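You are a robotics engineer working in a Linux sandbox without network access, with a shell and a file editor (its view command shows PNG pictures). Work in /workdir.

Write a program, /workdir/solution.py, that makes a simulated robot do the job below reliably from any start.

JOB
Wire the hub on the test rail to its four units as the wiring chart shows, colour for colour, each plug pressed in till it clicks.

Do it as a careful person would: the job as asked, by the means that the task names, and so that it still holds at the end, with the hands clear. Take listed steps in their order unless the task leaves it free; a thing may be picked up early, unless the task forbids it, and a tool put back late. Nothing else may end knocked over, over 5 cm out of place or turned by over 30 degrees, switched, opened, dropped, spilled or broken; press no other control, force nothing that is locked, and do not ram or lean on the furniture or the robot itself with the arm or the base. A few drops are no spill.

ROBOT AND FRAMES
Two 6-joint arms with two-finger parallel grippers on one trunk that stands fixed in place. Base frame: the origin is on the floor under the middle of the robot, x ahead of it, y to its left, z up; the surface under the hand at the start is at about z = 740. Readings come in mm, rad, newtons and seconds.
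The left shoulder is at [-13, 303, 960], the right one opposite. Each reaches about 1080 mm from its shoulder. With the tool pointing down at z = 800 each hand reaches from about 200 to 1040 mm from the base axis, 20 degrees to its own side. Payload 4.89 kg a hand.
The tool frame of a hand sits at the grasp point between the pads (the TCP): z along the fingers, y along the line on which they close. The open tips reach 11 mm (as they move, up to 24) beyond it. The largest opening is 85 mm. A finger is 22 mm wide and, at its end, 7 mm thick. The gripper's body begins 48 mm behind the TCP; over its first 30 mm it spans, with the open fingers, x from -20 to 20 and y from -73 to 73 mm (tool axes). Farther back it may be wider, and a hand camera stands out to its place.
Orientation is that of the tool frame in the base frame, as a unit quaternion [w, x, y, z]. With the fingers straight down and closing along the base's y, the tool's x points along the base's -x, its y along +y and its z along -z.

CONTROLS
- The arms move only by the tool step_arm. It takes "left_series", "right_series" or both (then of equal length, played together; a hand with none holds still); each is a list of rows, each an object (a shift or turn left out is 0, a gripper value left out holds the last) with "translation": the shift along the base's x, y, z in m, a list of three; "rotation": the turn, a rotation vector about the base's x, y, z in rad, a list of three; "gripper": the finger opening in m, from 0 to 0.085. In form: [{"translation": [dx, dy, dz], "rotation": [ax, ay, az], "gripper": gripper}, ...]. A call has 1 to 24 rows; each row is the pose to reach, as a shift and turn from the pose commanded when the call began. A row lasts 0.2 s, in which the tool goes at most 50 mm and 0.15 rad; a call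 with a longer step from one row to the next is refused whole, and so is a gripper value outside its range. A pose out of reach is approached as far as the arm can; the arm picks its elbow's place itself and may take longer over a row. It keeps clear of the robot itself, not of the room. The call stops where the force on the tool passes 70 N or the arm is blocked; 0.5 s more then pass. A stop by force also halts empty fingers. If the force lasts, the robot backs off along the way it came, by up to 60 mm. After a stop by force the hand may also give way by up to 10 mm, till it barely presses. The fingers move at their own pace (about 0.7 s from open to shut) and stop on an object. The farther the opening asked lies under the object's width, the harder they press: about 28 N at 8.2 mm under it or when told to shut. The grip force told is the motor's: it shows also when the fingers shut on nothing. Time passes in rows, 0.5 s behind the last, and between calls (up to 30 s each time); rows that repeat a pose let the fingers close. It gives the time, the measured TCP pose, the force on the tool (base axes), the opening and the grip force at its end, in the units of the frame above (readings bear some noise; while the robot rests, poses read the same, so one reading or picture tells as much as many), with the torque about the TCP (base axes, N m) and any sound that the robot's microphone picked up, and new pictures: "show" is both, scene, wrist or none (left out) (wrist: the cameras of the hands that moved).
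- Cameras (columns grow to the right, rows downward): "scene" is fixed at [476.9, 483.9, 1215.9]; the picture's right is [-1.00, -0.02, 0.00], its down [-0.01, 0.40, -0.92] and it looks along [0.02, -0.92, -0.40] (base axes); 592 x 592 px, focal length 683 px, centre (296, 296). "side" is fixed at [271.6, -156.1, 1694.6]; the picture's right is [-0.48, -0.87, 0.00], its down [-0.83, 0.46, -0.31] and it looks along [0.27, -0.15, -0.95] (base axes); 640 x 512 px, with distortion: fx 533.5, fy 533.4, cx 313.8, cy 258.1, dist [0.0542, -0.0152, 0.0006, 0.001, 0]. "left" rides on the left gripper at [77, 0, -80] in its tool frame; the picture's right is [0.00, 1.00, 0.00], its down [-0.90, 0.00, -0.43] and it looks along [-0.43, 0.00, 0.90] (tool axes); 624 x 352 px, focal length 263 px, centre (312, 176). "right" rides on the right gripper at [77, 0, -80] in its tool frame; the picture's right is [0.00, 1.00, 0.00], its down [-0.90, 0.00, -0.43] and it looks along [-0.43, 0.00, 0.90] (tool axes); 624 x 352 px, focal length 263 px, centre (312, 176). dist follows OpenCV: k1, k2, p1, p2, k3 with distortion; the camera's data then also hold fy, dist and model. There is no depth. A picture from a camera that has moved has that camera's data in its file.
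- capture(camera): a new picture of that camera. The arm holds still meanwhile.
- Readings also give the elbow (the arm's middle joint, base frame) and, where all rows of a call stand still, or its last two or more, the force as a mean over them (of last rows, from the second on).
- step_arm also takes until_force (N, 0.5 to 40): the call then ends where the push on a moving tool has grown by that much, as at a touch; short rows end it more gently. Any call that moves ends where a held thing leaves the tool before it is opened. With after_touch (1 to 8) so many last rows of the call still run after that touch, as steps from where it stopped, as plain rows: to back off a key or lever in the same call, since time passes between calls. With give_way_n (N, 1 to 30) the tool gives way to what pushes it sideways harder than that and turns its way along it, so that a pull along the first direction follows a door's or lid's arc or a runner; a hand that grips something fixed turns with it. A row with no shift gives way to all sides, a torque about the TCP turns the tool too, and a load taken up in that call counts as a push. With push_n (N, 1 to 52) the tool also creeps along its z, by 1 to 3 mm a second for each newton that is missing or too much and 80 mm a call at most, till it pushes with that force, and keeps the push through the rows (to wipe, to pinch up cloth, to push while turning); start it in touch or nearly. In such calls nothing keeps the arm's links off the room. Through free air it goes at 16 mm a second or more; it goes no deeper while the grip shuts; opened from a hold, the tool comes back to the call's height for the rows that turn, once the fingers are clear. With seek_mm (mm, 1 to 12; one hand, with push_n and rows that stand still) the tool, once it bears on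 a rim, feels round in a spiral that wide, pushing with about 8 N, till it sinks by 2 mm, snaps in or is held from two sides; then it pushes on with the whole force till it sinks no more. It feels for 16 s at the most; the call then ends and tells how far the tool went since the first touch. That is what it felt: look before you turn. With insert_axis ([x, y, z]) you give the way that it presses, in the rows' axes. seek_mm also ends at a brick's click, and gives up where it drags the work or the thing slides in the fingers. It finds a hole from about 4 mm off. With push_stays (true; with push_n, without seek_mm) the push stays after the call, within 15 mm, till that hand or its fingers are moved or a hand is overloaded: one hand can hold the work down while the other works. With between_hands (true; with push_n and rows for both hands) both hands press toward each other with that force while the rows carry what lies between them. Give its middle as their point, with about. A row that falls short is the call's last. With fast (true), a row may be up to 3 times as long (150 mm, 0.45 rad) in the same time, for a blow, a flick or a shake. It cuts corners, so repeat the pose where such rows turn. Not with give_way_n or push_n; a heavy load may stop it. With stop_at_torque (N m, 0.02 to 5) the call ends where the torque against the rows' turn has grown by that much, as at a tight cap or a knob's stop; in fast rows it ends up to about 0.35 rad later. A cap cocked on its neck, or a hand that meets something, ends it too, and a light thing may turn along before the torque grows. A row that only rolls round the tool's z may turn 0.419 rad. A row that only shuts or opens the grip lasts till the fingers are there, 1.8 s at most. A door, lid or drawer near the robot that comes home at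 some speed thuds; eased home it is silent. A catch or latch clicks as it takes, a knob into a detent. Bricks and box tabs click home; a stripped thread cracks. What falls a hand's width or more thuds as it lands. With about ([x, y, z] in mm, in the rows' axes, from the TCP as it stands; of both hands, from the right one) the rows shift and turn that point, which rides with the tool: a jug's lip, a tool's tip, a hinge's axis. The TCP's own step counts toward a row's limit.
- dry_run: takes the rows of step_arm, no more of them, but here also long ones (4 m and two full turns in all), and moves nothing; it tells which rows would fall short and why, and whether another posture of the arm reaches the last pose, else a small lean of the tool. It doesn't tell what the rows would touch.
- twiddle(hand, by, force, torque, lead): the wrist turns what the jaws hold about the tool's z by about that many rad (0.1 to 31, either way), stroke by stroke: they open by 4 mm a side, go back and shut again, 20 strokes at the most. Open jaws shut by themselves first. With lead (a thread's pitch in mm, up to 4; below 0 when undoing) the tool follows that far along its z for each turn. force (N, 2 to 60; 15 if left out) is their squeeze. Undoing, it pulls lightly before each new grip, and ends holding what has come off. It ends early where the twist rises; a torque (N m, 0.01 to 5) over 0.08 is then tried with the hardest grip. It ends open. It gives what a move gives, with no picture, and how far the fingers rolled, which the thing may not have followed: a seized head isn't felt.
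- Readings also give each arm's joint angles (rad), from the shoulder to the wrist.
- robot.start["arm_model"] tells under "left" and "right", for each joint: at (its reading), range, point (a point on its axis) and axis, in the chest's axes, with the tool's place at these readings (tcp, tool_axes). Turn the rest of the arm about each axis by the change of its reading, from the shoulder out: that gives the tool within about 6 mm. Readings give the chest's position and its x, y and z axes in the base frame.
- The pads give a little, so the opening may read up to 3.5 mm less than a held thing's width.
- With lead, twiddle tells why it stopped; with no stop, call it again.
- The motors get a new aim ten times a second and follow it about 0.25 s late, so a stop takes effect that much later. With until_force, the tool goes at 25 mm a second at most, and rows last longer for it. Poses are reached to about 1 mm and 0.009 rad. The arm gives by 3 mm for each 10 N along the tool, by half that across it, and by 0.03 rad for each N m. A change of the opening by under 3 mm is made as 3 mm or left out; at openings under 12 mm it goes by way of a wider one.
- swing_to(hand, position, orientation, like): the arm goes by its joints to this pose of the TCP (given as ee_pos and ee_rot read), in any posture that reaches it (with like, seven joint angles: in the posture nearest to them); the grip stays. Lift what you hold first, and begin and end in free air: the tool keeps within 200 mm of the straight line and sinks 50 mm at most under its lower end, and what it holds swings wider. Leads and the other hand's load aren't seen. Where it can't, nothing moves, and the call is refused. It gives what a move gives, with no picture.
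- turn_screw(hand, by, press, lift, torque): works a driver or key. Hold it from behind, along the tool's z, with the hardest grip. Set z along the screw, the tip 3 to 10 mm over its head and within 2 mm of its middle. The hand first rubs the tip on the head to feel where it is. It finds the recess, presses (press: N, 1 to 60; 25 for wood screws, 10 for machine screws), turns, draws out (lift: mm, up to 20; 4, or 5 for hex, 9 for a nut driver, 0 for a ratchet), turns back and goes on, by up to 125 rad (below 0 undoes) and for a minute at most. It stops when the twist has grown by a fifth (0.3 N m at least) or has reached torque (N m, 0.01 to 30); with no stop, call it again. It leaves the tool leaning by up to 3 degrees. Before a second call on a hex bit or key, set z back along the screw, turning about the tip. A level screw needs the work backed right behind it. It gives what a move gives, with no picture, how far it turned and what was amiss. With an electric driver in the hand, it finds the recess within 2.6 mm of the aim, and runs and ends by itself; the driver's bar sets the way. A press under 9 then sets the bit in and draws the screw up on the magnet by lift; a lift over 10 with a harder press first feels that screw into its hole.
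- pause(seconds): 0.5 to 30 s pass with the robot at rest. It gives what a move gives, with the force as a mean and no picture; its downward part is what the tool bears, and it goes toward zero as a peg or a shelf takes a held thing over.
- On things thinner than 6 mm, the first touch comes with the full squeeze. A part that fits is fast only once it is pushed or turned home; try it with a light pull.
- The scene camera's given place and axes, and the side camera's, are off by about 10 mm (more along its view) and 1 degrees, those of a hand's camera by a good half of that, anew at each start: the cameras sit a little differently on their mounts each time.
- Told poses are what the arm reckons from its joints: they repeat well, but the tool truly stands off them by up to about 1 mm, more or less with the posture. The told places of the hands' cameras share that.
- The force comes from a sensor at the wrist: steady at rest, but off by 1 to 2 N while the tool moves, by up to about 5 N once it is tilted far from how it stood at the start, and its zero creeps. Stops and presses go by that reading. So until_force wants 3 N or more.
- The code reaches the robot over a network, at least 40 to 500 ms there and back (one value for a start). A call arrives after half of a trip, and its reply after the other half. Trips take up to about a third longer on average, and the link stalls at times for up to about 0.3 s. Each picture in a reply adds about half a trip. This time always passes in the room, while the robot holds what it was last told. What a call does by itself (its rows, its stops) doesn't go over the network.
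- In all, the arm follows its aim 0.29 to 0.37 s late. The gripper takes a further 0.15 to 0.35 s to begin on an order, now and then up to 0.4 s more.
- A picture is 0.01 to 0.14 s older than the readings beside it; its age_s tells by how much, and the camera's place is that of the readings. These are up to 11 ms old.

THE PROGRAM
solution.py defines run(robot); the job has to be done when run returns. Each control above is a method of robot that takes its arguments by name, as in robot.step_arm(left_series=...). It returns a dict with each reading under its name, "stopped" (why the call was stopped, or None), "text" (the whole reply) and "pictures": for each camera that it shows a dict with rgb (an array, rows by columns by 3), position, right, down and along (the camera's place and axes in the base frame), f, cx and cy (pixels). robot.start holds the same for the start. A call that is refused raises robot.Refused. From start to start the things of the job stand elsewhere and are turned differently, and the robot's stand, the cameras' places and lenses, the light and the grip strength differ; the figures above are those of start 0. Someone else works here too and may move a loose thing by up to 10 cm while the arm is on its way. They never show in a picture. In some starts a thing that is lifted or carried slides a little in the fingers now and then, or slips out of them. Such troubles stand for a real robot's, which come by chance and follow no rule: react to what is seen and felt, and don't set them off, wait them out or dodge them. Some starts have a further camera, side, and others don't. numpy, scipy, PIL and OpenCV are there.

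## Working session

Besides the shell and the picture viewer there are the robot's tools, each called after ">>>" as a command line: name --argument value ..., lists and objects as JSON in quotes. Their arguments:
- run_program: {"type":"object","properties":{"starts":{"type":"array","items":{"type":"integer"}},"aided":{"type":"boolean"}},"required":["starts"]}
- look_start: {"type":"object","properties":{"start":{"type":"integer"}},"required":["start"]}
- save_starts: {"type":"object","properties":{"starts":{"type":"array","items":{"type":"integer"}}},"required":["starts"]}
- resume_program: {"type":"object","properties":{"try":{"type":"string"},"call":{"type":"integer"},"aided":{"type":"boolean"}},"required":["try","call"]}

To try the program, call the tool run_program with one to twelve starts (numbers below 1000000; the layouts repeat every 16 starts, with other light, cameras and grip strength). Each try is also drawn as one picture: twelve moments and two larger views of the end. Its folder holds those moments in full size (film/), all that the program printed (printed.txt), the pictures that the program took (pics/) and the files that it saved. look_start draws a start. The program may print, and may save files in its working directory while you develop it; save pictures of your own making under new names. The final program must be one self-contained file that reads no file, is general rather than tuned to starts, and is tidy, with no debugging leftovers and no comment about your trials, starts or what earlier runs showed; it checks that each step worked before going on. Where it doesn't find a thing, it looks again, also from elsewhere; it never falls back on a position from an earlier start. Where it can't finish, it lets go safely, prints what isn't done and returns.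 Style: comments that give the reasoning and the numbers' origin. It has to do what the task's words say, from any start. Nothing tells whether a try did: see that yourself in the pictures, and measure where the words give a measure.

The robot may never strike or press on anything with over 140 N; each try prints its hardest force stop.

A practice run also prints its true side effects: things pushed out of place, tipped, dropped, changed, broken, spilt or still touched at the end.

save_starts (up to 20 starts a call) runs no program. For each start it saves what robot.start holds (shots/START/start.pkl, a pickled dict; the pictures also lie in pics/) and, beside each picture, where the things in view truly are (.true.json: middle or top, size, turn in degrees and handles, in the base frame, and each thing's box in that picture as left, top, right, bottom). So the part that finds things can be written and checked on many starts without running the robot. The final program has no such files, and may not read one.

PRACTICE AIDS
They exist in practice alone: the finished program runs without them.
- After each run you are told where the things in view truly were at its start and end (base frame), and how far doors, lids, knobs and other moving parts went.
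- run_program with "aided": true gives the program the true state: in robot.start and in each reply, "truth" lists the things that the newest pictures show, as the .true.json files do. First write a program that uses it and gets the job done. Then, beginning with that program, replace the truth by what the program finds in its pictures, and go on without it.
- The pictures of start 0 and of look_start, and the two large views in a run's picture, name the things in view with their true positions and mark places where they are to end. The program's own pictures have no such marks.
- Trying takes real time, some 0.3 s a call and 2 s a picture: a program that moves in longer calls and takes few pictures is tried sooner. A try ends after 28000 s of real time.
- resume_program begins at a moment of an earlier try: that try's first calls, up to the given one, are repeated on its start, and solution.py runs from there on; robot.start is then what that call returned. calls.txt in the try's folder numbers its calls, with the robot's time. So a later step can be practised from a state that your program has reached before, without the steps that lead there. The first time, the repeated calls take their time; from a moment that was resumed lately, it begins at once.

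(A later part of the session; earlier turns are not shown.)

```bash
cd /workdir && cat src/a_base.py src/b_hand.py src/c_view.py src/d_rail.py
```

```text
"""Wire the hub on the test rail to its four units, as the chart behind the rail shows.

The right arm does the job with its hand camera. It first finds the rail by its eight sockets,
which also calibrates the camera, and reads the chart. Then it works in rounds: look the bench
over, do one thing, look again. That one thing is to draw a lead out of the way by its cable, or
to take a plug, line it up before its socket and press it in till the latch clicks. Every round
sees anew which plugs are home, so whatever has slipped, moved or come out is simply done again.
"""
import itertools
from collections import Counter, namedtuple
from functools import cached_property

import cv2
import numpy as np
from scipy import ndimage
from scipy.optimize import isotonic_regression, least_squares
from scipy.sparse.csgraph import dijkstra
from scipy.spatial import cKDTree, distance_matrix
from scipy.spatial.transform import Rotation

# ---------------------------------------------------------------------------------------------
# The things of the job. Lengths are in mm, measured in calibrated hand-camera pictures.
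# ---------------------------------------------------------------------------------------------

# Where each socket sits along the rail, from the hub's middle, positive to the robot's left.
SOCKETS = {"RECEIVER": 205.0, "AIRSPEED": 125.0, "HUB 1": 51.0, "HUB 2": 17.0,
           "HUB 3": -17.0, "HUB 4": -51.0, "COMPASS": -125.0, "TELEMETRY": -205.0}
COLOURS = ("red", "yellow", "green", "blue")
LEAD_LENGTH = 350.0         # from one plug's middle to the other's
SOCKET_HEIGHT = 54.2        # a socket's middle above the bench
BENCH_GUESS = 740.0         # given with the task; the calibration measures it anew

# A wall runs along the bench's right edge, 330 mm from the hub's middle. The right forearm ends
# 175 mm to the right of the wrist's middle, which lies 242 mm behind the TCP (the arm's model).
WALL = -330.0
WRIST_LIMIT = WALL + 175.0
WRIST = np.array([0.0, 0.0, -242.0])

UP = np.array([0.0, 0.0, 1.0])
TOOL_DOWN = np.diag([-1.0, 1.0, -1.0])      # fingers down, closing along y, camera behind


def turn(yaw=0.0, pitch=0.0, roll=0.0):
    """Rotation from degrees: about z, then nose (x) up, then about the nose."""
    return Rotation.from_euler("ZYX", [yaw, -pitch, roll], degrees=True).as_matrix()


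def angles(rot):
    """The (yaw, pitch, roll) that turn() would take."""
    return Rotation.from_matrix(rot).as_euler("ZYX", degrees=True) * [1, -1, 1]


def heading_of(direction):
    return np.degrees(np.arctan2(direction[1], direction[0]))


def spin(vector):
    return Rotation.from_rotvec(vector).as_matrix()


class Pose:
    """A place and axes (the columns of rot)."""

    def __init__(self, pos, rot):
        self.pos, self.rot = np.array(pos, float), np.array(rot, float)

    def __matmul__(self, other):
        return Pose(self.to_world(other.pos), self.rot @ other.rot)

    def inverse(self):
        return Pose(-self.pos @ self.rot, self.rot.T)

    def to_world(self, points):
        return np.asarray(points) @ self.rot.T + self.pos

    def to_local(self, points):
        return (np.asarray(points) - self.pos) @ self.rot

    def shifted(self, by):
        return Pose(self.pos + by, self.rot)

    def nudged(self, step):
        """Moved by step[:3] and turned by step[3:], both in its own axes."""
        return self @ Pose(step[:3], spin(step[3:]))

    def towards(self, other, share):
        turned = spin(share * swing_between(self, other)) @ self.rot
        return Pose(self.pos + share * (other.pos - self.pos), turned)


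def swing_between(first, second):
    """The rotation vector that turns one pose into the other."""
    return Rotation.from_matrix(second.rot @ first.rot.T).as_rotvec()


# ---------------------------------------------------------------------------------------------
# Moving a hand
# ---------------------------------------------------------------------------------------------

def in_steps(poses, step, swing):
    """The way from the first pose through the others, cut into steps of so many mm and rad."""
    path = []
    for start, end in zip(poses[:-1], poses[1:]):
        way, angle = np.linalg.norm(end.pos - start.pos), np.linalg.norm(swing_between(start, end))
        count = int(np.ceil(max(1, way / step, angle / swing)))
        path += [start.towards(end, k / count) for k in range(1, count + 1)]
    return path


class Hand:
    """One arm, driven to absolute poses in a frame of our choice. step_arm counts from the
    commanded pose, so that is kept here, apart from the measured one."""

    def __init__(self, robot, side):
        self.robot, self.side = robot, side
        self.reply = robot.start
        self.frame = Pose(np.zeros(3), np.eye(3))
        self.aim = self.pose
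        self.wrist_limit = -np.inf  # every row keeps the wrist's y above this
        self.mount = np.zeros(6)    # how the camera truly sits, against its told place

    @property
    def pose(self):
        w, x, y, z = self.reply[self.side + "_ee_rot"]
        rot = Rotation.from_quat([x, y, z, w]).as_matrix()
        return self.frame.inverse() @ Pose(self.reply[self.side + "_ee_pos"], rot)

    @property
    def width(self):
        return self.reply[self.side + "_grip_width"]

    @property
    def force(self):
        reading = self.reply.get(self.side + "_mean force") or self.reply[self.side + "_ft_force"]
        return np.array(reading) @ self.frame.rot

    @property
    def clicked(self):
        return any(word in str(self.reply.get("heard")) for word in ("snap", "click"))

    def work_in(self, frame):
        self.aim = frame.inverse() @ self.frame @ self.aim
        self.frame = frame

    def rows(self, poses):
        return [{"translation": (self.frame.rot @ (pose.pos - self.aim.pos) / 1000).tolist(),
                 "rotation": (self.frame.rot @ swing_between(self.aim, pose)).tolist()} for pose in poses]

    def can_go(self, *targets):
        """Whether the arm gets through the targets without meeting a joint's end or the trunk."""
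        return "fall short" not in self.robot.dry_run(**{self.side + "_series": self.rows(targets)})["text"]

    def move(self, *targets, step=40.0, grip=None, rest=1, show="none", **options):
        """Go straight through the targets, by `step` mm a row at most, and rest for some rows.
        Returns False if the arm stopped or fell short; it then counts from where it is."""
        path = in_steps([self.aim, *targets], step, 0.13)
        path = [p.shifted([0, max(0, self.wrist_limit - p.to_world(WRIST)[1]), 0]) for p in path]
        path = in_steps([self.aim, *path], 49, 0.145)       # a row's limits are 50 mm and 0.15 rad
        path += [path[-1] if path else self.aim] * rest
        while path:
            part, path = path[:24], path[24:]
            rows = self.rows(part)
            if grip is not None:
                rows[0]["gripper"] = grip / 1000
            self.reply = self.robot.step_arm(**{self.side + "_series": rows},
                                             show="none" if path else show, **options)
            if self.reply["stopped"] or "out of reach" in self.reply["text"]:
                self.aim = self.pose
                return False
            self.aim = part[-1]
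        return True

    def look(self, *targets, **options):
        """Go through the targets and take a picture, once the arm (0.37 s late) has settled."""
        self.move(*targets, rest=2, show="wrist", **options)
        if self.side not in self.reply["pictures"]:
            self.move(rest=2, show="wrist")
        return View(self.reply["pictures"][self.side], self.frame, self.mount, self.pose, self.width)


# ---------------------------------------------------------------------------------------------
# Pictures
# ---------------------------------------------------------------------------------------------

def sample(image, pixels):
    """Bilinear values at an array of (column, row); 0 outside the picture."""
    flat = np.asarray(pixels, np.float32).reshape(-1, 2)
    count = len(flat)
    grid = np.zeros((count // 1024 + 1) * 1024 * 2, np.float32)    # remap takes no longer rows
    grid[:2 * count] = flat.ravel()
    values = cv2.remap(image, grid.reshape(-1, 1024, 2), None, cv2.INTER_LINEAR)
    return values.reshape((-1,) + image.shape[2:])[:count].reshape(np.shape(pixels)[:-1] + image.shape[2:])


class View:
    """One picture of a hand camera, with the camera's corrected pose."""

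    def __init__(self, picture, frame, mount, tool, opening):
        self.rgb = np.asarray(picture["rgb"], np.float32)
        self.darkest = self.rgb.min(axis=2)
        u, _, vt = np.linalg.svd(np.array([picture["right"], picture["down"], picture["along"]], float).T)
        self.told = frame.inverse() @ Pose(picture["position"], u @ vt)
        self.camera = self.told.nudged(mount)
        self.focal = float(picture["f"])
        self.centre = np.array([picture["cx"], picture["cy"]]) - 0.5    # pixel middles count from 0
        self.tool, self.opening = tool, opening

    @property
    def pixels(self):
        rows, columns = self.darkest.shape
        return np.stack(np.meshgrid(np.arange(columns), np.arange(rows)), -1)

    def project(self, points, camera=None):
        local = (camera or self.camera).to_local(points)
        return local[..., :2] / np.maximum(local[..., 2:], 1.0) * self.focal + self.centre

    def outline(self, corners):
        return cv2.convexHull(np.int32(self.project(corners)))

    def rays(self, pixels):
        flat = (np.asarray(pixels, float) - self.centre) / self.focal
        return np.concatenate([flat, np.ones_like(flat[..., :1])], -1) @ self.camera.rot.T

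    def on_level(self, pixels, height):
        """Where the pixels' rays meet a level plane."""
        rays = self.rays(pixels)
        return self.camera.pos + rays * (height - self.camera.pos[2]) / np.minimum(rays[..., 2:], -1e-3)


# ---------------------------------------------------------------------------------------------
# The rail. Its frame lies on the bench under the hub's middle, in the plane of the sockets:
# x points into the sockets, y to the left along the rail, z up.
# ---------------------------------------------------------------------------------------------

def socket_point(name):
    return np.array([0.0, SOCKETS[name], SOCKET_HEIGHT])


def correlate(patch, pattern):
    """Normalised correlation; 4 grey levels are added to the spread so that grain scores low."""
    pattern = pattern - pattern.mean()
    ones = np.ones_like(pattern) / pattern.size
    mean, square, product = (cv2.matchTemplate(a, b, cv2.TM_CCORR) for a, b in
                             ((patch, ones), (patch ** 2, ones), (patch, pattern / pattern.size)))
    return product / (pattern.std() * np.sqrt(np.maximum(square - mean ** 2, 0) + 4.0 ** 2))


def socket_match(view, rail, middle, reach_y, reach_z, per_mm):
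    """How much each place of the front plane, within reach of `middle` (rail frame), looks like
    a socket: a light frame of 16 x 11 round a dark slot of 12 x 7. Rows run up, columns left."""
    def grid(half_y, half_z):
        ny, nz = round(half_y * per_mm), round(half_z * per_mm)
        return np.meshgrid(np.arange(-ny, ny + 1) / per_mm, np.arange(-nz, nz + 1) / per_mm)

    y, z = grid(8, 5)
    pattern = cv2.GaussianBlur(np.float32((abs(y) > 6.0) | (abs(z) > 3.5)), (0, 0), 0.5 * per_mm)
    y, z = grid(8 + reach_y, 5 + reach_z)
    pixels = view.project(rail.to_world(middle + np.stack([0 * y, y, z], -1)))
    # The darkest channel keeps the white frame and dims the units' colours.
    patch = sample(view.darkest, pixels)
    # The rail's black groove fits the frame's level bars too, so the upright bars must also fit.
    band = slice(3 * per_mm, -3 * per_mm)
    return correlate(patch, pattern) * np.clip(correlate(patch[band], pattern[band]) / 0.6, 0, 1)


def search_rail(view, guess, reach_x, reach_y, yaws, heights):
    """The rail pose near `guess` whose eight sockets fit one picture best, and the mean match."""
    xs = np.arange(-reach_x, reach_x + 1, 1.5)
    span = reach_y + 260
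    scores = [socket_match(view, guess, np.array([x, 0, SOCKET_HEIGHT]), span, 0, 2)[0] for x in xs]
    scores = ndimage.maximum_filter(np.clip(np.float32(scores), 0, 1), (1, 3))
    eye = guess.to_local(view.camera.pos)
    best = (-1.0, guess)
    for yaw, height in itertools.product(yaws, heights):
        # Sockets at another height show on this plane as a row that is scaled about the camera.
        scale = (eye[2] - SOCKET_HEIGHT) / (eye[2] - SOCKET_HEIGHT - height)
        total = 0
        for along in SOCKETS.values():
            dx, dy, _ = scale * along * turn(yaw)[:, 1]
            shift = np.float32([[1, 0, -2 * dy], [0, 1, -dx / 1.5]])
            total += cv2.warpAffine(scores, shift, scores.shape[::-1])
        row, column = np.unravel_index(np.argmax(total), total.shape)
        if total.max() / 8 > best[0]:
            middle = eye[:2] + (np.array([xs[row], column / 2 - span]) - eye[:2]) / scale
            best = (total.max() / 8, guess @ Pose([*middle, height], turn(yaw)))
    return best[1], best[0]


def spot_socket(view, rail, name, reach):
    """A socket's middle as this picture shows it (rail frame), or None if it isn't plain."""
    per_mm = 4
    match = socket_match(view, rail, socket_point(name), reach, reach, per_mm)
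    row, column = np.unravel_index(np.argmax(match), match.shape)
    if match.max() < 0.65 or not (0 < row < match.shape[0] - 1 and 0 < column < match.shape[1] - 1):
        return None

    def peak(a, b, c):
        return 0.5 * (a - c) / (a - 2 * b + c - 1e-9)

    dy = column + peak(*match[row, column - 1:column + 2])
    dz = row + peak(*match[row - 1:row + 2, column])
    return socket_point(name) + [0, dy / per_mm - reach, dz / per_mm - reach]


def fit_rail_and_mount(views, rails):
    """Adjust the rail's pose and the camera's mounting together to the sockets in all views.
    `rails` holds a rough rail pose for each view. Returns rail, mount, sightings, miss in px."""
    rail, unknowns = rails[-1], np.zeros(10)

    def moved(x):
        return rail @ Pose(x[6:9], turn(x[9]))

    for reach in (4, 2):
        seen = []
        for view, rough in zip(views, rails):
            spots = {name: spot_socket(view, rough, name, reach) for name in SOCKETS}
            seen += [(view, socket_point(name), view.project(rough.to_world(spot)))
                     for name, spot in spots.items() if spot is not None]

        def misses(x):
            cameras = {view: view.told.nudged(x[:6]) for view in views}
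            pose = moved(x)
            pixels = [view.project(pose.to_world(point), cameras[view]) - pixel
                      for view, point, pixel in seen]
            # The mounting is stated to be off by about 6 mm and 0.01 rad; a sighting by 0.3 px.
            return np.concatenate(pixels + [0.3 * x[:3] / 6, 0.3 * x[3:6] / 0.01])

        fit = least_squares(misses, unknowns, loss="soft_l1", f_scale=0.4,
                            x_scale=[1, 1, 1, 0.01, 0.01, 0.01, 1, 1, 1, 1])
        unknowns = fit.x
        for view in views:
            view.camera = view.told.nudged(unknowns[:6])
        rails = [moved(unknowns)] * len(views)
    return moved(unknowns), unknowns[:6], len(seen), float(np.median(abs(fit.fun)))
```

```bash
cd /workdir && cat src/e_leads.py src/f_fit.py src/g_chart.py
```

```text
# ---------------------------------------------------------------------------------------------
# Finding cables and plugs. From here on all places are in the rail's frame.
# ---------------------------------------------------------------------------------------------

# The leads' colours as multiples of the bench's, which takes out the light and the colour cast.
PAINT = {"red": (1.12, 0.33, 0.31), "yellow": (1.30, 1.00, 0.33),
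         "green": (0.34, 0.85, 0.46), "blue": (0.34, 0.56, 1.13)}
WHITE = (1.58, 1.47, 1.48)
WORK_AREA = np.array([[-385.0, -325.0], [6.0, 312.0]])      # the free bench before the rail

# A plug, from its body's middle, x toward the nose: (from x, to x, half width, half height) of
# the cable's sleeve, the coloured boot, the white body and the white nose.
PLUG_PARTS = np.array([[-21.0, -14.0, 2.2, 2.2], [-14.0, -8.0, 5.1, 3.1],
                       [-8.0, 8.0, 7.4, 5.0], [8.0, 15.0, 5.1, 2.5]])
TIP = 24.0      # the nearly shut fingertips' reach beyond the TCP


def box_corners(low, high):
    return np.array(list(itertools.product(*zip(low, high))), float)


PLUG_CORNERS = np.concatenate([box_corners((a, -y, -z), (b, y, z)) for a, b, y, z in PLUG_PARTS])


def gripper_tiers(opening):
    """The gripper as tiers that widen upward: (height above the tips, half x, half y)."""
    half = opening / 2
    return [(0, 11, half + 7), (6, 11, half + 13), (18, 13.5, half + 13), (30, 13.5, half + 18),
            (39, 20, half + 32), (55, 20, half + 47), (88, 40, 62)]


def chroma(rgb):
    """A colour's departure from grey, whatever its brightness (damped in the dark)."""
    rgb = np.asarray(rgb, np.float32)
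    mean = rgb.mean(axis=-1, keepdims=True)
    return (rgb - mean) / (mean + 0.08)


def tint_maps(light):
    """For each lead, how much of its colour each pixel holds."""
    seen = chroma(cv2.GaussianBlur(light, (0, 0), 0.6))
    strength = np.linalg.norm(seen, axis=-1) + 1e-6
    maps = {}
    for colour, paint in PAINT.items():
        full = chroma(paint)
        hue_match = seen @ full / (strength * np.linalg.norm(full))
        # Red and yellow, the nearest pair, are 45 degrees of hue apart: cut off at about 20.
        right_hue = np.clip((hue_match - 0.9) / 0.06, 0, 1)
        maps[colour] = np.clip(strength / np.linalg.norm(full), 0, 1) * right_hue
    return maps


class Look:
    """A view with maps of where it shows each lead's colour and a plug's white. A map has two
    layers: the share seen (0 to 1), and whether the pixel can tell anything at all."""

    def __init__(self, view):
        self.view, self.project, self.eye = view, view.project, view.camera.pos
        self.clear = np.ones_like(view.darkest)     # not hidden by the fingers
        tiers = gripper_tiers(view.opening)
        for side, ((low, x, y), (high, _, _)) in itertools.product((-1, 1), zip(tiers[:-1], tiers[1:])):
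            finger = box_corners((-x, side * view.opening / 2, TIP - high), (x, side * y, TIP - low))
            cv2.fillConvexPoly(self.clear, view.outline(view.tool.to_world(finger)), 0)
        # The units (from 38 mm up) and the chart behind them have the leads' colours too.
        self.before_rail = self.clear * (view.on_level(view.pixels, 38)[..., 0] < -1)
        on_bench = (self.before_rail > 0) & in_work_area(view.on_level(view.pixels, 0))
        if on_bench.sum() < 2000:
            on_bench[:len(on_bench) // 3] = True
        self.light = view.rgb / np.median(view.rgb[on_bench], axis=0).astype(np.float32)

    @cached_property
    def tints(self):
        return {colour: np.dstack([tint * self.before_rail, self.before_rail])
                for colour, tint in tint_maps(self.light).items()}

    @cached_property
    def white(self):
        """Brighter, in all channels, than the bench nearby (the arm casts wide shadows)."""
        darkest = self.light.min(axis=-1)
        nearby = cv2.medianBlur(np.uint8(np.clip(np.where(self.before_rail, darkest, 1) * 100, 0, 255)), 61)
        share = np.clip((darkest * 100 / np.maximum(nearby, 40) - 1.05) / 0.25, 0, 1)
        return np.float32(np.dstack([share * self.clear, self.clear]))


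def in_work_area(points):
    return np.all((points[..., :2] > WORK_AREA[0]) & (points[..., :2] < WORK_AREA[1]), -1)


def votes(looks, maps, points):
    """The sum of the maps at these points over the looks that show them, and how many do."""
    both = sum(sample(values, look.project(points)) for look, values in zip(looks, maps))
    return both[..., 0], both[..., 1]


def thinned(points, cell):
    return points[np.unique(np.round(points / cell), axis=0, return_index=True)[1]]


def find_cable(looks, colour):
    """Points of a lead: each pixel of its colour is set at the height where the looks agree."""
    heights = np.arange(2.0, 100.0, 1.5)
    maps = [cv2.GaussianBlur(look.tints[colour], (0, 0), 0.8) for look in looks]
    found = [np.zeros((0, 3))]
    for look, layers in zip(looks, maps):
        tint = layers[..., 0]
        crest = (tint > 0.45) & (tint > 0.9 * cv2.dilate(tint, np.ones((3, 3))))
        pixels = np.argwhere(crest)[:, ::-1]
        if len(pixels):
            points = np.stack([look.view.on_level(pixels, height) for height in heights], 1)
            total, count = votes(looks, maps, points)
            # Few looks agree by chance more easily than many, hence the 0.6. In a tie the lower
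            # place wins, as cables sag.
            agreement = np.where(in_work_area(points) & (count > 2.5), total / (count + 0.6), 0)
            agreement = agreement - 0.0005 * heights
            best = points[np.arange(len(points)), agreement.argmax(axis=1)]
            found.append(best[agreement.max(axis=1) > 0.45])
    points = np.concatenate(found)
    if len(points):
        points = points[cKDTree(points).query_ball_point(points, 3.5, return_length=True) >= 6]
    return thinned(points, 2.0)


def way_along(cable, start):
    """A function that tells how far points are from `start`, going along the cable. Long jumps
    count manifold, so the way bridges hidden bits but doesn't cut across to the other strand."""
    points = np.vstack([start, thinned(cable, 4.0)])
    gaps = distance_matrix(points, points)
    way, tree = dijkstra(gaps * np.maximum(1, gaps / 16) ** 2, indices=0), cKDTree(points)
    return lambda places: way[tree.query(places)[1]]


def plug_likeness(looks, colour, positions, rots):
    """How much the looks show a plug of this colour at each of the poses, from 0 to 1."""
    def mean(maps, spots):
        points = positions[:, None] + np.einsum("nij,kj->nki", rots, np.float32(spots))
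        total, count = votes(looks, maps, points)
        return (total / (count + 0.2)).mean(axis=1)

    tints, whites = [look.tints[colour] for look in looks], [look.white for look in looks]
    boot = mean(tints, [(-11.5, -3.2, 1), (-11.5, 3.2, 1), (-11.5, 0, 1), (-17, 0, 0), (-22, 0, 0)])
    body = mean(whites, [(x, y, 3.5) for x in (-3, 4) for y in (-3.5, 3.5)])
    nose = mean(whites, [(12, -2, 1.5), (12, 2, 1.5)])
    beside = mean(tints, [(-20, -7, 0), (-20, 7, 0), (0, 0, 3)])
    return np.sqrt(boot * body) * (0.7 + 0.3 * nose) * (1 - 0.5 * beside)


def find_plugs(looks, colour, cable):
    """Rough poses of likely plugs, as (likeness, pose): each cable point is tried as a boot."""
    boots = thinned(cable, 2.5)
    if len(boots):
        ring = np.array([turn(yaw)[:, 0] * 11 + 2 * UP for yaw in range(0, 360, 20)])
        total, count = votes(looks, [look.white for look in looks], boots[:, None] + ring)
        boots = boots[(total / (count + 0.2)).max(axis=1) > 0.25]
    if not len(boots):
        return []
    turns = np.array([turn(yaw, pitch) for yaw in range(0, 360, 10) for pitch in (-45, -20, 0, 20)])
    rots = np.tile(turns, (len(boots), 1, 1))
    positions = np.repeat(boots, len(turns), axis=0) + 11.5 * rots[:, :, 0]
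    likeness = plug_likeness(looks, colour, positions, rots) * (positions[:, 2] > 2)
    likeness = likeness - 0.1 * abs(rots[:, 2, 0])      # most plugs lie level
    found = []
    while len(found) < 4 and likeness.max() > 0.3:
        best = likeness.argmax()
        found.append((float(likeness[best]), Pose(positions[best], rots[best])))
        likeness[np.linalg.norm(positions - positions[best], axis=1) < 14] = 0
    return found


def boot_seen(look, colour, plug):
    """How much of the lead's colour one look shows where this plug's boot should be."""
    spots = plug.to_world([(-12, -3, 1), (-12, 3, 1), (-12, 0, 1), (-17, 0, 0)])
    return float(sample(tint_maps(look.light)[colour], look.project(spots)).mean())


# ---------------------------------------------------------------------------------------------
# A plug's exact pose, by drawing it over the pictures till the drawing fits
# ---------------------------------------------------------------------------------------------

def draw_plug(view, poses, pixels):
    """For each pose, the share of each pixel that each of the plug's 12 near faces covers."""
    eye = poses[0].to_local(view.camera.pos)
    quads, facing = [], []
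    for part, (back, front, half_y, half_z) in enumerate(PLUG_PARTS):
        middle, half = np.array([(back + front) / 2, 0, 0]), np.array([(front - back) / 2, half_y, half_z])
        # The sleeve is round: a box that is turned to face the camera has the same outline.
        axes = turn(roll=np.degrees(np.arctan2(-eye[1], eye[2]))) if part == 0 else np.eye(3)
        toward = (eye - middle) @ axes
        for axis in range(3):
            corners = np.roll([[1, -1, -1], [1, 1, -1], [1, 1, 1], [1, -1, 1]], axis, axis=1) * half
            corners[:, axis] *= 1 if toward[axis] > 0 else -1
            quads.append(corners @ axes.T + middle)
            facing.append(abs(toward[axis]) > half[axis])
    quads = np.float32([view.project(pose.to_world(quads)) for pose in poses])
    sides = np.roll(quads, -1, axis=2) - quads
    inward = sides[..., ::-1] * np.float32([1, -1]) / (np.linalg.norm(sides, axis=-1, keepdims=True) + 1e-6)
    inward *= np.sign(np.sum(inward * (quads.mean(axis=2, keepdims=True) - quads), -1, keepdims=True))
    depth = inward @ np.float32(pixels.T) - np.sum(inward * quads, -1, keepdims=True)
    edge = np.tanh(depth / 0.95) / 2        # an edge is blurred over about two pixels
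    faces = np.maximum(edge[:, :, 0] + edge[:, :, 2], 0) * np.maximum(edge[:, :, 1] + edge[:, :, 3], 0)
    faces = (faces * np.float32(facing)[:, None]).reshape(len(poses), 4, 3, -1)
    # The parts stand in a row, so those nearer to the camera along it hide the others.
    free = np.ones((len(poses), 1, len(pixels)), np.float32)
    for part in np.argsort(np.maximum(PLUG_PARTS[:, 0] - eye[0], eye[0] - PLUG_PARTS[:, 1])):
        cover = np.minimum(faces[:, part].sum(axis=1, keepdims=True), 1)
        faces[:, part] *= free
        free = free * (1 - cover)
    return faces.reshape(len(poses), 12, -1).transpose(0, 2, 1)


class Patch:
    """The pixels round a plug in one look, unmixed into the lead's colour and white. They are
    explained by evenly shaded faces over a background that is smooth on a coarse grid, so
    shadows and clutter do little harm."""

    def __init__(self, look, colour, pose):
        self.view = look.view
        per_mm = look.view.focal / np.linalg.norm(pose.pos - look.eye)
        mask = np.zeros(look.clear.shape, np.uint8)
        cv2.fillConvexPoly(mask, look.view.outline(pose.to_world(PLUG_CORNERS)), 1)
        margin = round(3 + 3 * per_mm)
        mask = cv2.dilate(mask, cv2.getStructuringElement(cv2.MORPH_ELLIPSE, (2 * margin + 1,) * 2))
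        self.pixels = np.argwhere(mask)[:, ::-1]
        unmix = np.linalg.pinv(np.transpose([PAINT[colour], WHITE]))
        self.values = np.float32(unmix @ look.light[mask > 0].T)
        cell = self.pixels / (3.0 + 2 * per_mm)
        corners = [np.floor(cell) + corner for corner in itertools.product((0, 1), (0, 1))]
        knots = np.unique(np.concatenate(corners), axis=0)
        self.smooth = np.float32(np.prod(np.maximum(1 - abs(cell[:, None] - knots), 0), axis=-1))
        self.ramps = np.float32((self.pixels - look.project(pose.pos)) / (8 * per_mm))
        # The shades' usual values, and how firmly (in pixels' worth) they are held to them: six
        # coloured faces, six white ones, six ramps over the body's faces, and the background.
        counts = (6, 6, 6, len(knots))
        self.usual = np.float32(np.repeat([[0.8, 0, 0, 0], [0, 0.75, 0, 0.6]], counts, axis=1))
        self.hold = np.float32(np.repeat([[2, 100, 100, 0.1], [20, 1, 3, 0.05]], counts, axis=1))

    def equations(self, poses):
        """The misfit at poses[0] and its least-squares equations for steps to the other poses."""
        faces = draw_plug(self.view, poses, self.pixels)
        free = 1 - faces.sum(axis=2)
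        faces = np.dstack([faces, faces[..., 6:9] * self.ramps[:, :1], faces[..., 6:9] * self.ramps[:, 1:]])
        basis = np.hstack([faces[0], free[0, :, None] * self.smooth])
        misfit, matrix, gradient = 0, 0, 0
        for values, usual, hold in zip(self.values, self.usual, self.hold):
            weight = np.ones(len(basis), np.float32)
            for _ in range(2):
                weighted = basis.T * weight
                normal = np.linalg.inv(weighted @ basis + np.diag(hold))
                shades = normal @ (weighted @ values + hold * usual)
                rest = values - basis @ shades
                weight = 1 / (1 + (rest / 0.15) ** 2)
            slopes = (faces[1:] - faces[0]) @ shades[:18] + (free[1:] - free[0]) * (self.smooth @ shades[18:])
            taken_up = (basis @ (normal @ (weighted @ slopes.T))).T        # by a change of the shades
            misfit += -0.15 ** 2 * np.log(weight).sum() + hold @ (shades - usual) ** 2
            matrix += ((slopes - taken_up) * weight) @ slopes.T
            gradient += (slopes * weight) @ rest
        return misfit, matrix, gradient


def fit_plug(looks, colour, starts, expected, spread):
    """The pose that fits best, from any of the starts. It is drawn to `expected`, which is good
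    to `spread` (mm and rad, in the plug's axes). Returns the pose and its misfit per pixel."""
    patches = [Patch(look, colour, expected) for look in looks]
    probe = np.array([0.1, 0.1, 0.1, 0.01, 0.01, 0.01])
    pull = 0.05 * (probe / spread) ** 2     # 0.05 is about the misfit that noise and shading add
    results = []
    for pose in starts:
        for _ in range(12):
            poses = [pose] + [pose.nudged(step) for step in np.diag(probe)]
            misfit, matrix, gradient = map(sum, zip(*(patch.equations(poses) for patch in patches)))
            off = pose.inverse() @ expected
            off = np.concatenate([off.pos, Rotation.from_matrix(off.rot).as_rotvec()]) / probe
            step = np.linalg.solve(matrix + np.diag(pull + 5e-5), gradient + pull * off)
            pose = pose.nudged(step * probe * min(1.4, 20 / (abs(step).max() + 1e-9)))
            in_bench = -1 - pose.to_world(PLUG_CORNERS)[:, 2].min()
            pose = pose.shifted(max(0, in_bench) * UP)
            if abs(step).max() < 0.3:
                break
        results.append((misfit + pull @ off ** 2, pose))
    misfit, pose = min(results, key=lambda result: result[0])
    return pose, misfit / sum(len(patch.pixels) for patch in patches)


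# ---------------------------------------------------------------------------------------------
# The chart
# ---------------------------------------------------------------------------------------------

def read_chart(view):
    """The two sockets of each colour, or None if this view doesn't show them plainly.

    The chart draws the units in their order on the rail, with a line going down from each
    socket. So a level cut just under the sockets meets eight lines, whose colours tell it all."""
    rays = view.rays(view.pixels)
    behind_rail = view.camera.pos + rays * (60 - view.camera.pos[0]) / np.maximum(rays[..., :1], 1e-3)
    on_chart = behind_rail[..., 2] > 75     # over the units, so no real lead is read
    if on_chart.sum() < 2000:
        return None
    bright = view.rgb[on_chart & (view.darkest > np.percentile(view.darkest[on_chart], 80))]
    tints = tint_maps(view.rgb * np.float32(WHITE / np.median(bright, axis=0)))
    tally = Counter()
    for row in range(len(on_chart)):
        lines = []
        for colour, tint in tints.items():
            runs = ndimage.find_objects(ndimage.label((tint[row] > 0.45) & on_chart[row])[0])
            lines += [(view.on_level([line.start, row], -1e3)[1], colour)
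                      for line, in runs if 2 <= line.stop - line.start <= 14]
        order = tuple(colour for _, colour in sorted(lines, reverse=True))
        if sorted(order) == sorted(COLOURS * 2):
            tally[order] += 1
    if not tally or max(tally.values()) < max(3, 0.7 * sum(tally.values())):
        return None
    order = tally.most_common(1)[0][0]
    return {colour: [name for name, drawn in zip(SOCKETS, order) if drawn == colour] for colour in COLOURS}
```

```bash
cd /workdir && cat src/h_scene.py src/i_plan.py
```

```text
# ---------------------------------------------------------------------------------------------
# What lies on the bench
# ---------------------------------------------------------------------------------------------

PLUG_SKIN = np.array([(x, y, z) for x in (-7, -2.5, 2.5, 7) for y in (-6, -2, 2, 6) for z in (-3, 3)]
                     + [(x, y, 0) for x in (-11, 13) for y in (-3, 3)], float)


def seated_pose(socket):
    """A plug that is home: its body touches the socket's face."""
    return Pose(socket_point(socket) - [8, 0, 0], np.eye(3))


def right_way_up(plug):
    """A plug looks the same after half a turn about its nose; take the axes with z upward."""
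    return plug if plug.rot[2, 2] >= 0 else plug.nudged([0, 0, 0, np.pi, 0, 0])


def unrolled(plug):
    return Pose(plug.pos, turn(*angles(plug.rot)[:2]))


def settled(plug):
    """A plug that is seen to lie nearly flat on the bench does so exactly."""
    yaw, pitch, roll = angles(plug.rot)
    flat = plug.pos[2] < 6 and abs(pitch) < 5 and abs(roll) < 7
    return Pose([*plug.pos[:2], 5.0], turn(yaw)) if flat else plug


def nearest_looks(looks, plug, count):
    """The nearest looks in which the fingers hide little of this plug."""
    corners = plug.to_world(PLUG_CORNERS)
    clear = [look for look in looks if sample(look.clear, look.project(corners)).mean() > 0.8]
    return sorted(clear, key=lambda look: np.linalg.norm(look.eye - plug.pos))[:count]


def likeness_at(looks, colour, plug):
    """The likeness of one plug. Only what faces upward is bright, so it is rated by its wide face,
    and by its narrow one (2.4 mm further out) in case it stands on edge."""
    on_edge = right_way_up(plug.nudged([0, 0, 0, np.pi / 2, 0, 0])).nudged([0, 0, 2.4, 0, 0, 0])
    faces = [face for face in (right_way_up(plug), on_edge) if face.rot[2, 2] > 0.3] or [plug]
    return float(plug_likeness(looks, colour, np.array([face.pos for face in faces]),
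                               np.array([face.rot for face in faces])).max())


def is_home(looks, colour, socket):
    """Whether a plug sits in the socket. One that has come unlatched stands out by 4.5 mm."""
    home = seated_pose(socket)
    if likeness_at(looks, colour, home) < 0.25:
        return False
    near = nearest_looks(looks, home, 3)
    spread = np.array([5, 1, 1, 0.05, 0.1, 0.15])
    return not near or fit_plug(near, colour, [home], home, spread)[0].pos[0] > home.pos[0] - 3.5


Sighting = namedtuple("Sighting", "colour pose likeness misfit")


class Scene:
    """The cables and the loose plugs, as a round of looks shows them."""

    def __init__(self, looks, seated):
        self.cables = {colour: find_cable(looks, colour) for colour in COLOURS}
        self.coarse_cables = {colour: thinned(cable, 4.0) for colour, cable in self.cables.items()}
        self.seated = {socket: colour for socket, colour in seated.items() if is_home(looks, colour, socket)}
        self.waiting = {colour for colour in COLOURS if self.ends_left(colour) == 2}
        sightings = [sighting for colour in COLOURS for sighting in self.sight_plugs(looks, colour)]
        # A cable that passes a foreign plug's nose looks like a boot on it. Of two claims to one
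        # white body, that one stands whose drawing fits better.
        sightings = [s for s in sightings if not any(
            np.linalg.norm(other.pose.pos - s.pose.pos) < 9.5 and other.misfit < s.misfit
            for other in sightings)]
        sightings.sort(key=lambda s: -s.likeness)
        self.loose = {colour: [s.pose for s in sightings if s.colour == colour][:self.ends_left(colour)]
                      for colour in COLOURS}

    def ends_left(self, colour):
        return 2 - list(self.seated.values()).count(colour)

    def anchors(self, colour):
        return [seated_pose(socket) for socket, wired in self.seated.items() if wired == colour]

    def missing(self):
        """The colours of which a plug is neither home nor seen."""
        return [colour for colour in COLOURS if len(self.loose[colour]) < self.ends_left(colour)]

    def hidden_plugs(self, colour):
        """A guess at a plug that isn't seen: it lies where the cable from the other one ends."""
        cable, known = self.cables[colour], self.anchors(colour) + self.loose[colour]
        if len(known) != 1 or len(cable) < 30:
            return []
        way = way_along(cable, known[0].pos)(cable)
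        way[way > 1.2 * LEAD_LENGTH] = 0
        if way.max() < 200:
            return []
        end, before = cable[way.argmax()], cable[abs(way - way.max() + 25).argmin()]
        return [Pose(end, turn(heading_of(end - before))).nudged([11, 0, 0, 0, 0, 0])]

    def sight_plugs(self, looks, colour):
        if not self.ends_left(colour):
            return
        for likeness, rough in find_plugs(looks, colour, self.cables[colour]):
            near = nearest_looks(looks, rough, 4)
            wired = any(np.linalg.norm(rough.pos - seated_pose(socket).pos) < 14 for socket in self.seated)
            if likeness < 0.4 or wired or not near:
                continue
            starts = [rough @ Pose(np.zeros(3), turn(roll=roll)) for roll in (0, 60, -60)]
            pose, misfit = fit_plug(near, colour, starts, rough, np.array([5, 5, 5, 3, 0.5, 0.5]))
            likeness = likeness_at(looks, colour, pose)
            if likeness > 0.45:
                yield Sighting(colour, settled(right_way_up(pose)), likeness, misfit)

    def points(self, colour):
        """Points on one lead, with its plugs."""
        plugs = self.loose[colour] + self.anchors(colour)
        return np.concatenate([self.coarse_cables[colour]] + [plug.to_world(PLUG_SKIN) for plug in plugs])

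    def others(self, colour):
        return np.concatenate([self.points(other) for other in COLOURS if other != colour])


# ---------------------------------------------------------------------------------------------
# Choosing where to take hold
# ---------------------------------------------------------------------------------------------

PLUG_OPENING = 23.0         # 4 mm of play on each side of the body
TIGHT_OPENING = 20.0        # where that has no room
CABLE_OPENING = 16.0
CARRY_HEIGHT = 76.0         # a wired lead arches up to 60 mm over the bench
ARCH_REACH = 140.0          # and out to 130 mm from the sockets
STAND_OFF = 19.0            # from home; the nose is then 12 mm before the socket, and both show

# A grip's cost is about the number of points of other things, 4 mm apart, that the fingers meet.
ROOMY, CROWDED = 3.5, 6.0

Grip = namedtuple("Grip", "cost tool opening on_bench")


def hand_outline(opening):
    """Points on the gripper, the wrist, the gripper's cable box and the camera (tool frame)."""
    tiers = gripper_tiers(opening)
    points = []
    for height in [*range(0, 100, 6), 39, 55, 88, 130, 180, 240, 300]:
        _, x, y = max(tier for tier in tiers if tier[0] <= height)
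        points += [(i * x, j * y, TIP - height) for i in (-1, 0, 1) for j in (-1, 0, 1) if i or j]
    return np.concatenate([points, box_corners((-66, -20, -135), (-40, 20, -85)),
                           box_corners((50, -24, -112), (104, 24, -66))])


def room(points):
    """The least distance of the points from what stands fixed on the bench."""
    x, y, z = points.T
    beside = abs(y) - 250
    return min(np.max([-x, z - 73, 39 - z, beside], axis=0).min(),          # the units
               np.max([8 - x, z - 40, beside], axis=0).min(),               # the rail under them
               np.max([28 - x, z - 130, beside], axis=0).min(),             # their aerials
               np.max([0.81 * (60 + 0.72 * z - x), z - 270], axis=0).min(),     # the leaning chart
               np.max([315 - y, z - 80], axis=0).min(),                     # other work, to the left
               (y - WALL).min())


def reachable(tool, outline, margin):
    return tool.to_world(WRIST)[1] >= WRIST_LIMIT and room(tool.to_world(outline)) >= margin


def yaw_of(tool):
    return angles(tool.rot @ TOOL_DOWN)[0]


def backed(tool, distance):
    return tool.shifted(-distance * tool.rot[:, 2])


def raised(tool, height):
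    """The tool, drawn back along its fingers till their tips are at least this high."""
    return backed(tool, max(0, height - tool.to_world([0, 0, TIP])[2]) / -tool.rot[2, 2])


def intrusion(tool, opening, points):
    """How deep each point lies inside the gripper (mm; below 0 outside)."""
    x, y, z = tool.to_local(points).T
    return np.max([np.min([half_x - abs(x), half_y - abs(y), TIP - z - height], axis=0)
                   for height, half_x, half_y in gripper_tiers(opening)], axis=0)


def crowding(tool, opening, points):
    """How much of these points is in the gripper's way as it comes down along its fingers.
    A cable that only the upper parts meet is brushed aside and counts less, unless a socket
    holds it there."""
    by_the_tips = tool.to_local(points)[:, 2] > TIP - 18
    stiff = (points[:, 0] > -55) & (points[:, 2] > 40)
    share = np.clip((intrusion(tool, opening, points) + 3.5) / 3, 0, 1)
    return float(np.sum(share * np.where(by_the_tips | stiff, 1, 0.15)))


def roll_in_hand(held):
    """By how much (rad) a held plug is off square with the pads, about its nose."""
    return -np.arcsin(held.rot[1, 2])


def between_pads(held, roll):
    """A plug's pose in the hand, as the pads allow it: along them and centred."""
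    nose = held.rot[:, 0] * [1, 0, 1]
    nose /= np.linalg.norm(nose)
    rot = np.transpose([nose, [0, 1, 0], np.cross(nose, [0, 1, 0])]) @ spin([roll, 0, 0])
    # A tilted grip bears on the body's upper edge and mid side: 2 mm above the plug's middle.
    return Pose([held.pos[0], 2 * np.sin(roll), held.pos[2]], rot)


def once_gripped(tool, plug):
    """A plug's pose in the hand when the pads have shut on it. If they are tilted against it, it
    turns toward them by 3 degrees before friction holds it."""
    held = tool.inverse() @ plug
    roll = roll_in_hand(held)
    return between_pads(held, roll - np.clip(roll, -np.radians(3), np.radians(3)))


def tool_for_plug(socket, held):
    """The tool's pose with the held plug home in the socket, or None if there is none.

    Near the wall the tool may have to lean more than the plug asks, by up to the slot's play of
    2.5 degrees. If the plug has tipped nose up in the pads, levelling it would bring the fingers
    against the unit; then its tip is set to the slot as it is, and the slot levels it."""
    tip, outline = Pose([15, 0, 0], np.eye(3)), hand_outline(15)
    for pitch, roll in itertools.product(range(0, 13, 2), np.arange(0, -2.6, -0.5)):
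        tool = seated_pose(socket) @ tip @ Pose(np.zeros(3), turn(0, pitch, roll)) @ (held @ tip).inverse()
        if reachable(tool, outline, -0.5):
            return tool
    return None


def grip_on_plug(scene, colour, plug, socket):
    """The best grip across a plug's body that also gets it into the socket (if one is given).

    The pads end 3.5 mm short of the body's front, to stay off the socket's face. Tilted by 15.5
    degrees about the nose, one pad takes the body's upper edge and the other's tip its side. That
    keeps the wrist off the wall at the last socket, where it takes 11 degrees with the plug level."""
    own = scene.points(colour)
    x, y, z = plug.to_local(own).T
    between_jaws = ((x > -17) & (x < 16) & (np.hypot(y, z) < 9.5)) | ((x > -45) & (x <= -17) & (abs(y) < 7.5))
    points = np.concatenate([own[~between_jaws], scene.others(colour)])
    outlines = {opening: hand_outline(opening) for opening in (PLUG_OPENING, TIGHT_OPENING)}
    best = None
    for opening, lean, tilt in itertools.product(outlines, (2, 12, 22, 32), (0, -6, 6, -15.5, 15.5)):
        # A roomy, upright and deep grip is best: the plug turns least in it.
        cost = 0.3 * (PLUG_OPENING - opening) + 0.05 * lean + 0.3 * np.sqrt(abs(tilt))
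        down, outline = plug.rot @ turn(roll=tilt) @ -UP, outlines[opening]
        if down[2] > -0.6 or (best and best.cost < cost):
            continue
        rot = turn(roll=tilt) @ turn(pitch=lean) @ TOOL_DOWN
        tips = np.array([4.5 - 11 * np.cos(np.radians(lean)), 0, 0])
        tool = plug @ Pose(tips - TIP * rot[:, 2], rot)
        # From the plug's axis the tips go down to the bench, or as deep as suits the grip.
        to_bench, deepest = (tool.to_world(outline)[:, 2].min() - 0.3) / -down[2], 8 if abs(tilt) < 10 else 0.5
        depth = min(to_bench, deepest)
        tool = tool.shifted(down * depth)
        overlap = depth + 5 - 7.4 * abs(np.sin(np.radians(tilt))) + 5 * np.sin(np.radians(lean))
        if overlap < 2 or not (reachable(tool, outline, 2) and reachable(raised(tool, 90), outline, 10)):
            continue
        if socket and not tool_for_plug(socket, once_gripped(tool, plug)):
            continue
        cost += crowding(tool, opening, points) + 0.25 * max(0, 7 - overlap)
        if not best or cost < best.cost:
            best = Grip(cost, tool, opening, to_bench < deepest)
    return best


def carry_path(tool, held, socket, first_end):
    """The poses that bring a held plug over the wired leads and down before its socket."""
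    front = tool_for_plug(socket, held).shifted([-STAND_OFF, 0, 0])
    over = front.shifted((CARRY_HEIGHT - SOCKET_HEIGHT) * UP)
    start = tool.shifted(max(0, CARRY_HEIGHT - (tool @ held).pos[2]) * UP)
    if first_end:
        # Sideways first, so that the other end is dragged along outside the arches.
        way = Pose([min(start.pos[0], -70), *over.pos[1:]], over.rot)
    else:
        # The lead is too short for a detour. The hand has turned before it nears the units.
        way = Pose(over.pos + (start.pos - over.pos) * 0.25, over.rot)
        way.pos[0] = min(way.pos[0], -60)
    return start, way, over, front


def grip_on_cable(scene, colour, motion, unwanted):
    """The best grip on a cable for dragging it by `motion`. `unwanted` rates a point for it.
    The tool may lean along the cable, which reaches what lies by the wall."""
    cable, own, others = scene.cables[colour], scene.points(colour), scene.others(colour)
    arches = others[others[:, 2] > 18]
    outline = hand_outline(CABLE_OPENING)
    best = None
    for point in sorted(thinned(cable, 6.0), key=unwanted):
        if unwanted(point) >= (best.cost if best else np.inf):
            break
        near = cable[np.linalg.norm(cable - point, axis=1) < 9]
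        if len(near) < 5 or any(np.linalg.norm(plug.pos - point) < 34 for plug in scene.loose[colour]):
            continue
        middle = near.mean(axis=0)
        yaw = heading_of(np.linalg.svd(near[:, :2] - middle[:2])[2][0])
        x, y, z = Pose(middle, turn(yaw)).to_local(own).T
        points = np.concatenate([own[(abs(y) > 6) | (abs(z) > 25)], others])
        for flip, lean in itertools.product((0, 180), (-15, 15, -30, 30, -45)):
            rot = turn(yaw + flip, lean) @ TOOL_DOWN
            # The pads' lowest corners go 10 mm under the cable, or down to the bench.
            corner = rot @ [11 * np.sign(lean), 0, TIP]
            tool = Pose([*middle[:2], max(middle[2] - 10, 0.3)] - corner, rot)
            end = motion @ tool
            cost = unwanted(point) + 0.03 * abs(lean) + 0.002 * abs(yaw_of(tool))
            # The last joint allows these yaws anywhere over the work area.
            if (best and best.cost < cost or not -130 < yaw_of(tool) < 150 or not -130 < yaw_of(end) < 150
                    or abs(yaw_of(end) - yaw_of(tool)) > 150 or tool.to_world(outline)[:, 2].min() < 0
                    or not all(reachable(pose, outline, 6) for pose in (tool, raised(tool, 90), end))):
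                continue
            # On its way the gripper would hook a wired lead's arch and pull it out.
            way = [tool.towards(end, share) for share in np.linspace(0.15, 1, 7)]
            if any((intrusion(pose, 3, arches) > 8).any() for pose in way):
                continue
            cost += crowding(tool, CABLE_OPENING, points) + 0.3 * crowding(end, CABLE_OPENING, others)
            if not best or cost < best.cost:
                best = Grip(cost, tool, CABLE_OPENING, middle[2] < 10)
    return best


def flat_motion(start, heading, end, new_heading):
    """The motion over the bench that takes a point and a heading (degrees) to new ones."""
    return Pose([*end[:2], 0], turn(new_heading)) @ Pose([*start[:2], 0], turn(heading)).inverse()


def is_parked(scene, colour):
    """Whether a waiting lead is beyond the arches' reach, with a plug that is free of the wall."""
    plugs = scene.loose[colour] + scene.hidden_plugs(colour)
    return (len(plugs) == 2 and all(plug.pos[0] < -ARCH_REACH for plug in plugs)
            and any(plug.pos[1] > WRIST_LIMIT + 10 for plug in plugs))


def lanes(scene):
    """For each lead that has to move a place along the rail, near its own and 95 mm from the next
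    (a lead lies about 50 mm wide, and a finger needs room beside it)."""
    middles = {colour: cable[:, 1].mean() for colour, cable in scene.cables.items() if len(cable)}
    if not middles:
        return {}
    order = sorted(middles, key=middles.get)
    steps = 95.0 * np.arange(len(order))
    even = isotonic_regression([middles[colour] for colour in order] - steps).x
    places = np.clip(even, -105, 250 - steps[-1]) + steps
    return {colour: place for colour, place in zip(order, places)
            if abs(place - middles[colour]) > 20 or not is_parked(scene, colour)}


def free_lane(scene, colour, near, enough):
    """A place along the rail, near the given one, with `enough` room to the other leads."""
    others = cKDTree(scene.others(colour)[:, :2])

    def worth(y):
        room_beside = others.query([(x, y) for x in range(-340, -170, 20)])[0].min()
        return min(room_beside, enough) - 0.05 * abs(y - near)

    return max(np.arange(-100, 240, 10.0), key=worth)


# ---------------------------------------------------------------------------------------------
# Choosing the order. A lead is a springy U, so its second plug follows the first; where that
# one comes to lie decides whether it can be taken.
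# ---------------------------------------------------------------------------------------------

def side_of(plug, other):
    """1 if the other plug's leg of the U lies to the left of this one's, else -1."""
    return 1 if other.to_world([-90, 0, 0])[1] > plug.to_world([-90, 0, 0])[1] else -1


def trouble_of_start(scene, colour, plug, socket, chart, waiting):
    """How awkward a lead's second end gets if it is begun with this plug and socket, while the
    `waiting` leads lie where they are and the rest are wired."""
    # The tilted grip for a socket by the wall holds best while the lead's other end is free.
    trouble = 10 * any(SOCKETS[second] < WRIST_LIMIT for second in chart[colour] if second != socket)
    for other in scene.loose[colour]:
        if other is plug:
            continue
        side = side_of(plug, other)
        away = side * (plug.pos[1] - SOCKETS[socket])
        # A plug that is carried toward its fellow closes the U and overturns it.
        trouble += np.clip(-0.3 * away, 0, 10)
        # Carried away from it, it opens the U. The fellow stays 112 mm before the socket and as
        # far aside, or trails by up to 205 and 150 mm after a long way.
        lag = np.exp(-max(away, 0) / 95)
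        x, y = -205 + 93 * lag, SOCKETS[socket] + side * (150 - 38 * lag)
        trouble += 0.1 * (max(0, WRIST_LIMIT - 60 - y) + max(0, y - 270))
        for lead in set(COLOURS) - {colour}:
            if lead in waiting:
                gap = np.linalg.norm(scene.points(lead)[:, :2] - [x, y], axis=1).min(initial=45)
                trouble += 0.15 * (45 - gap)
            else:
                a, b = (SOCKETS[end] for end in chart[lead])
                from_arch = np.hypot(x / ARCH_REACH, (y - (a + b) / 2) / (abs(a - b) / 2 + 15))
                trouble += 10 * max(0, 1.3 - from_arch)
    return trouble


def outlook(scene, chart, waiting):
    """The least trouble in all, over the orders in which the waiting leads may be wired."""
    return min((outlook(scene, chart, waiting - {colour})
                + min((trouble_of_start(scene, colour, plug, socket, chart, waiting)
                       for plug in scene.loose[colour] for socket in chart[colour]), default=0)
                for colour in waiting), default=0)
```

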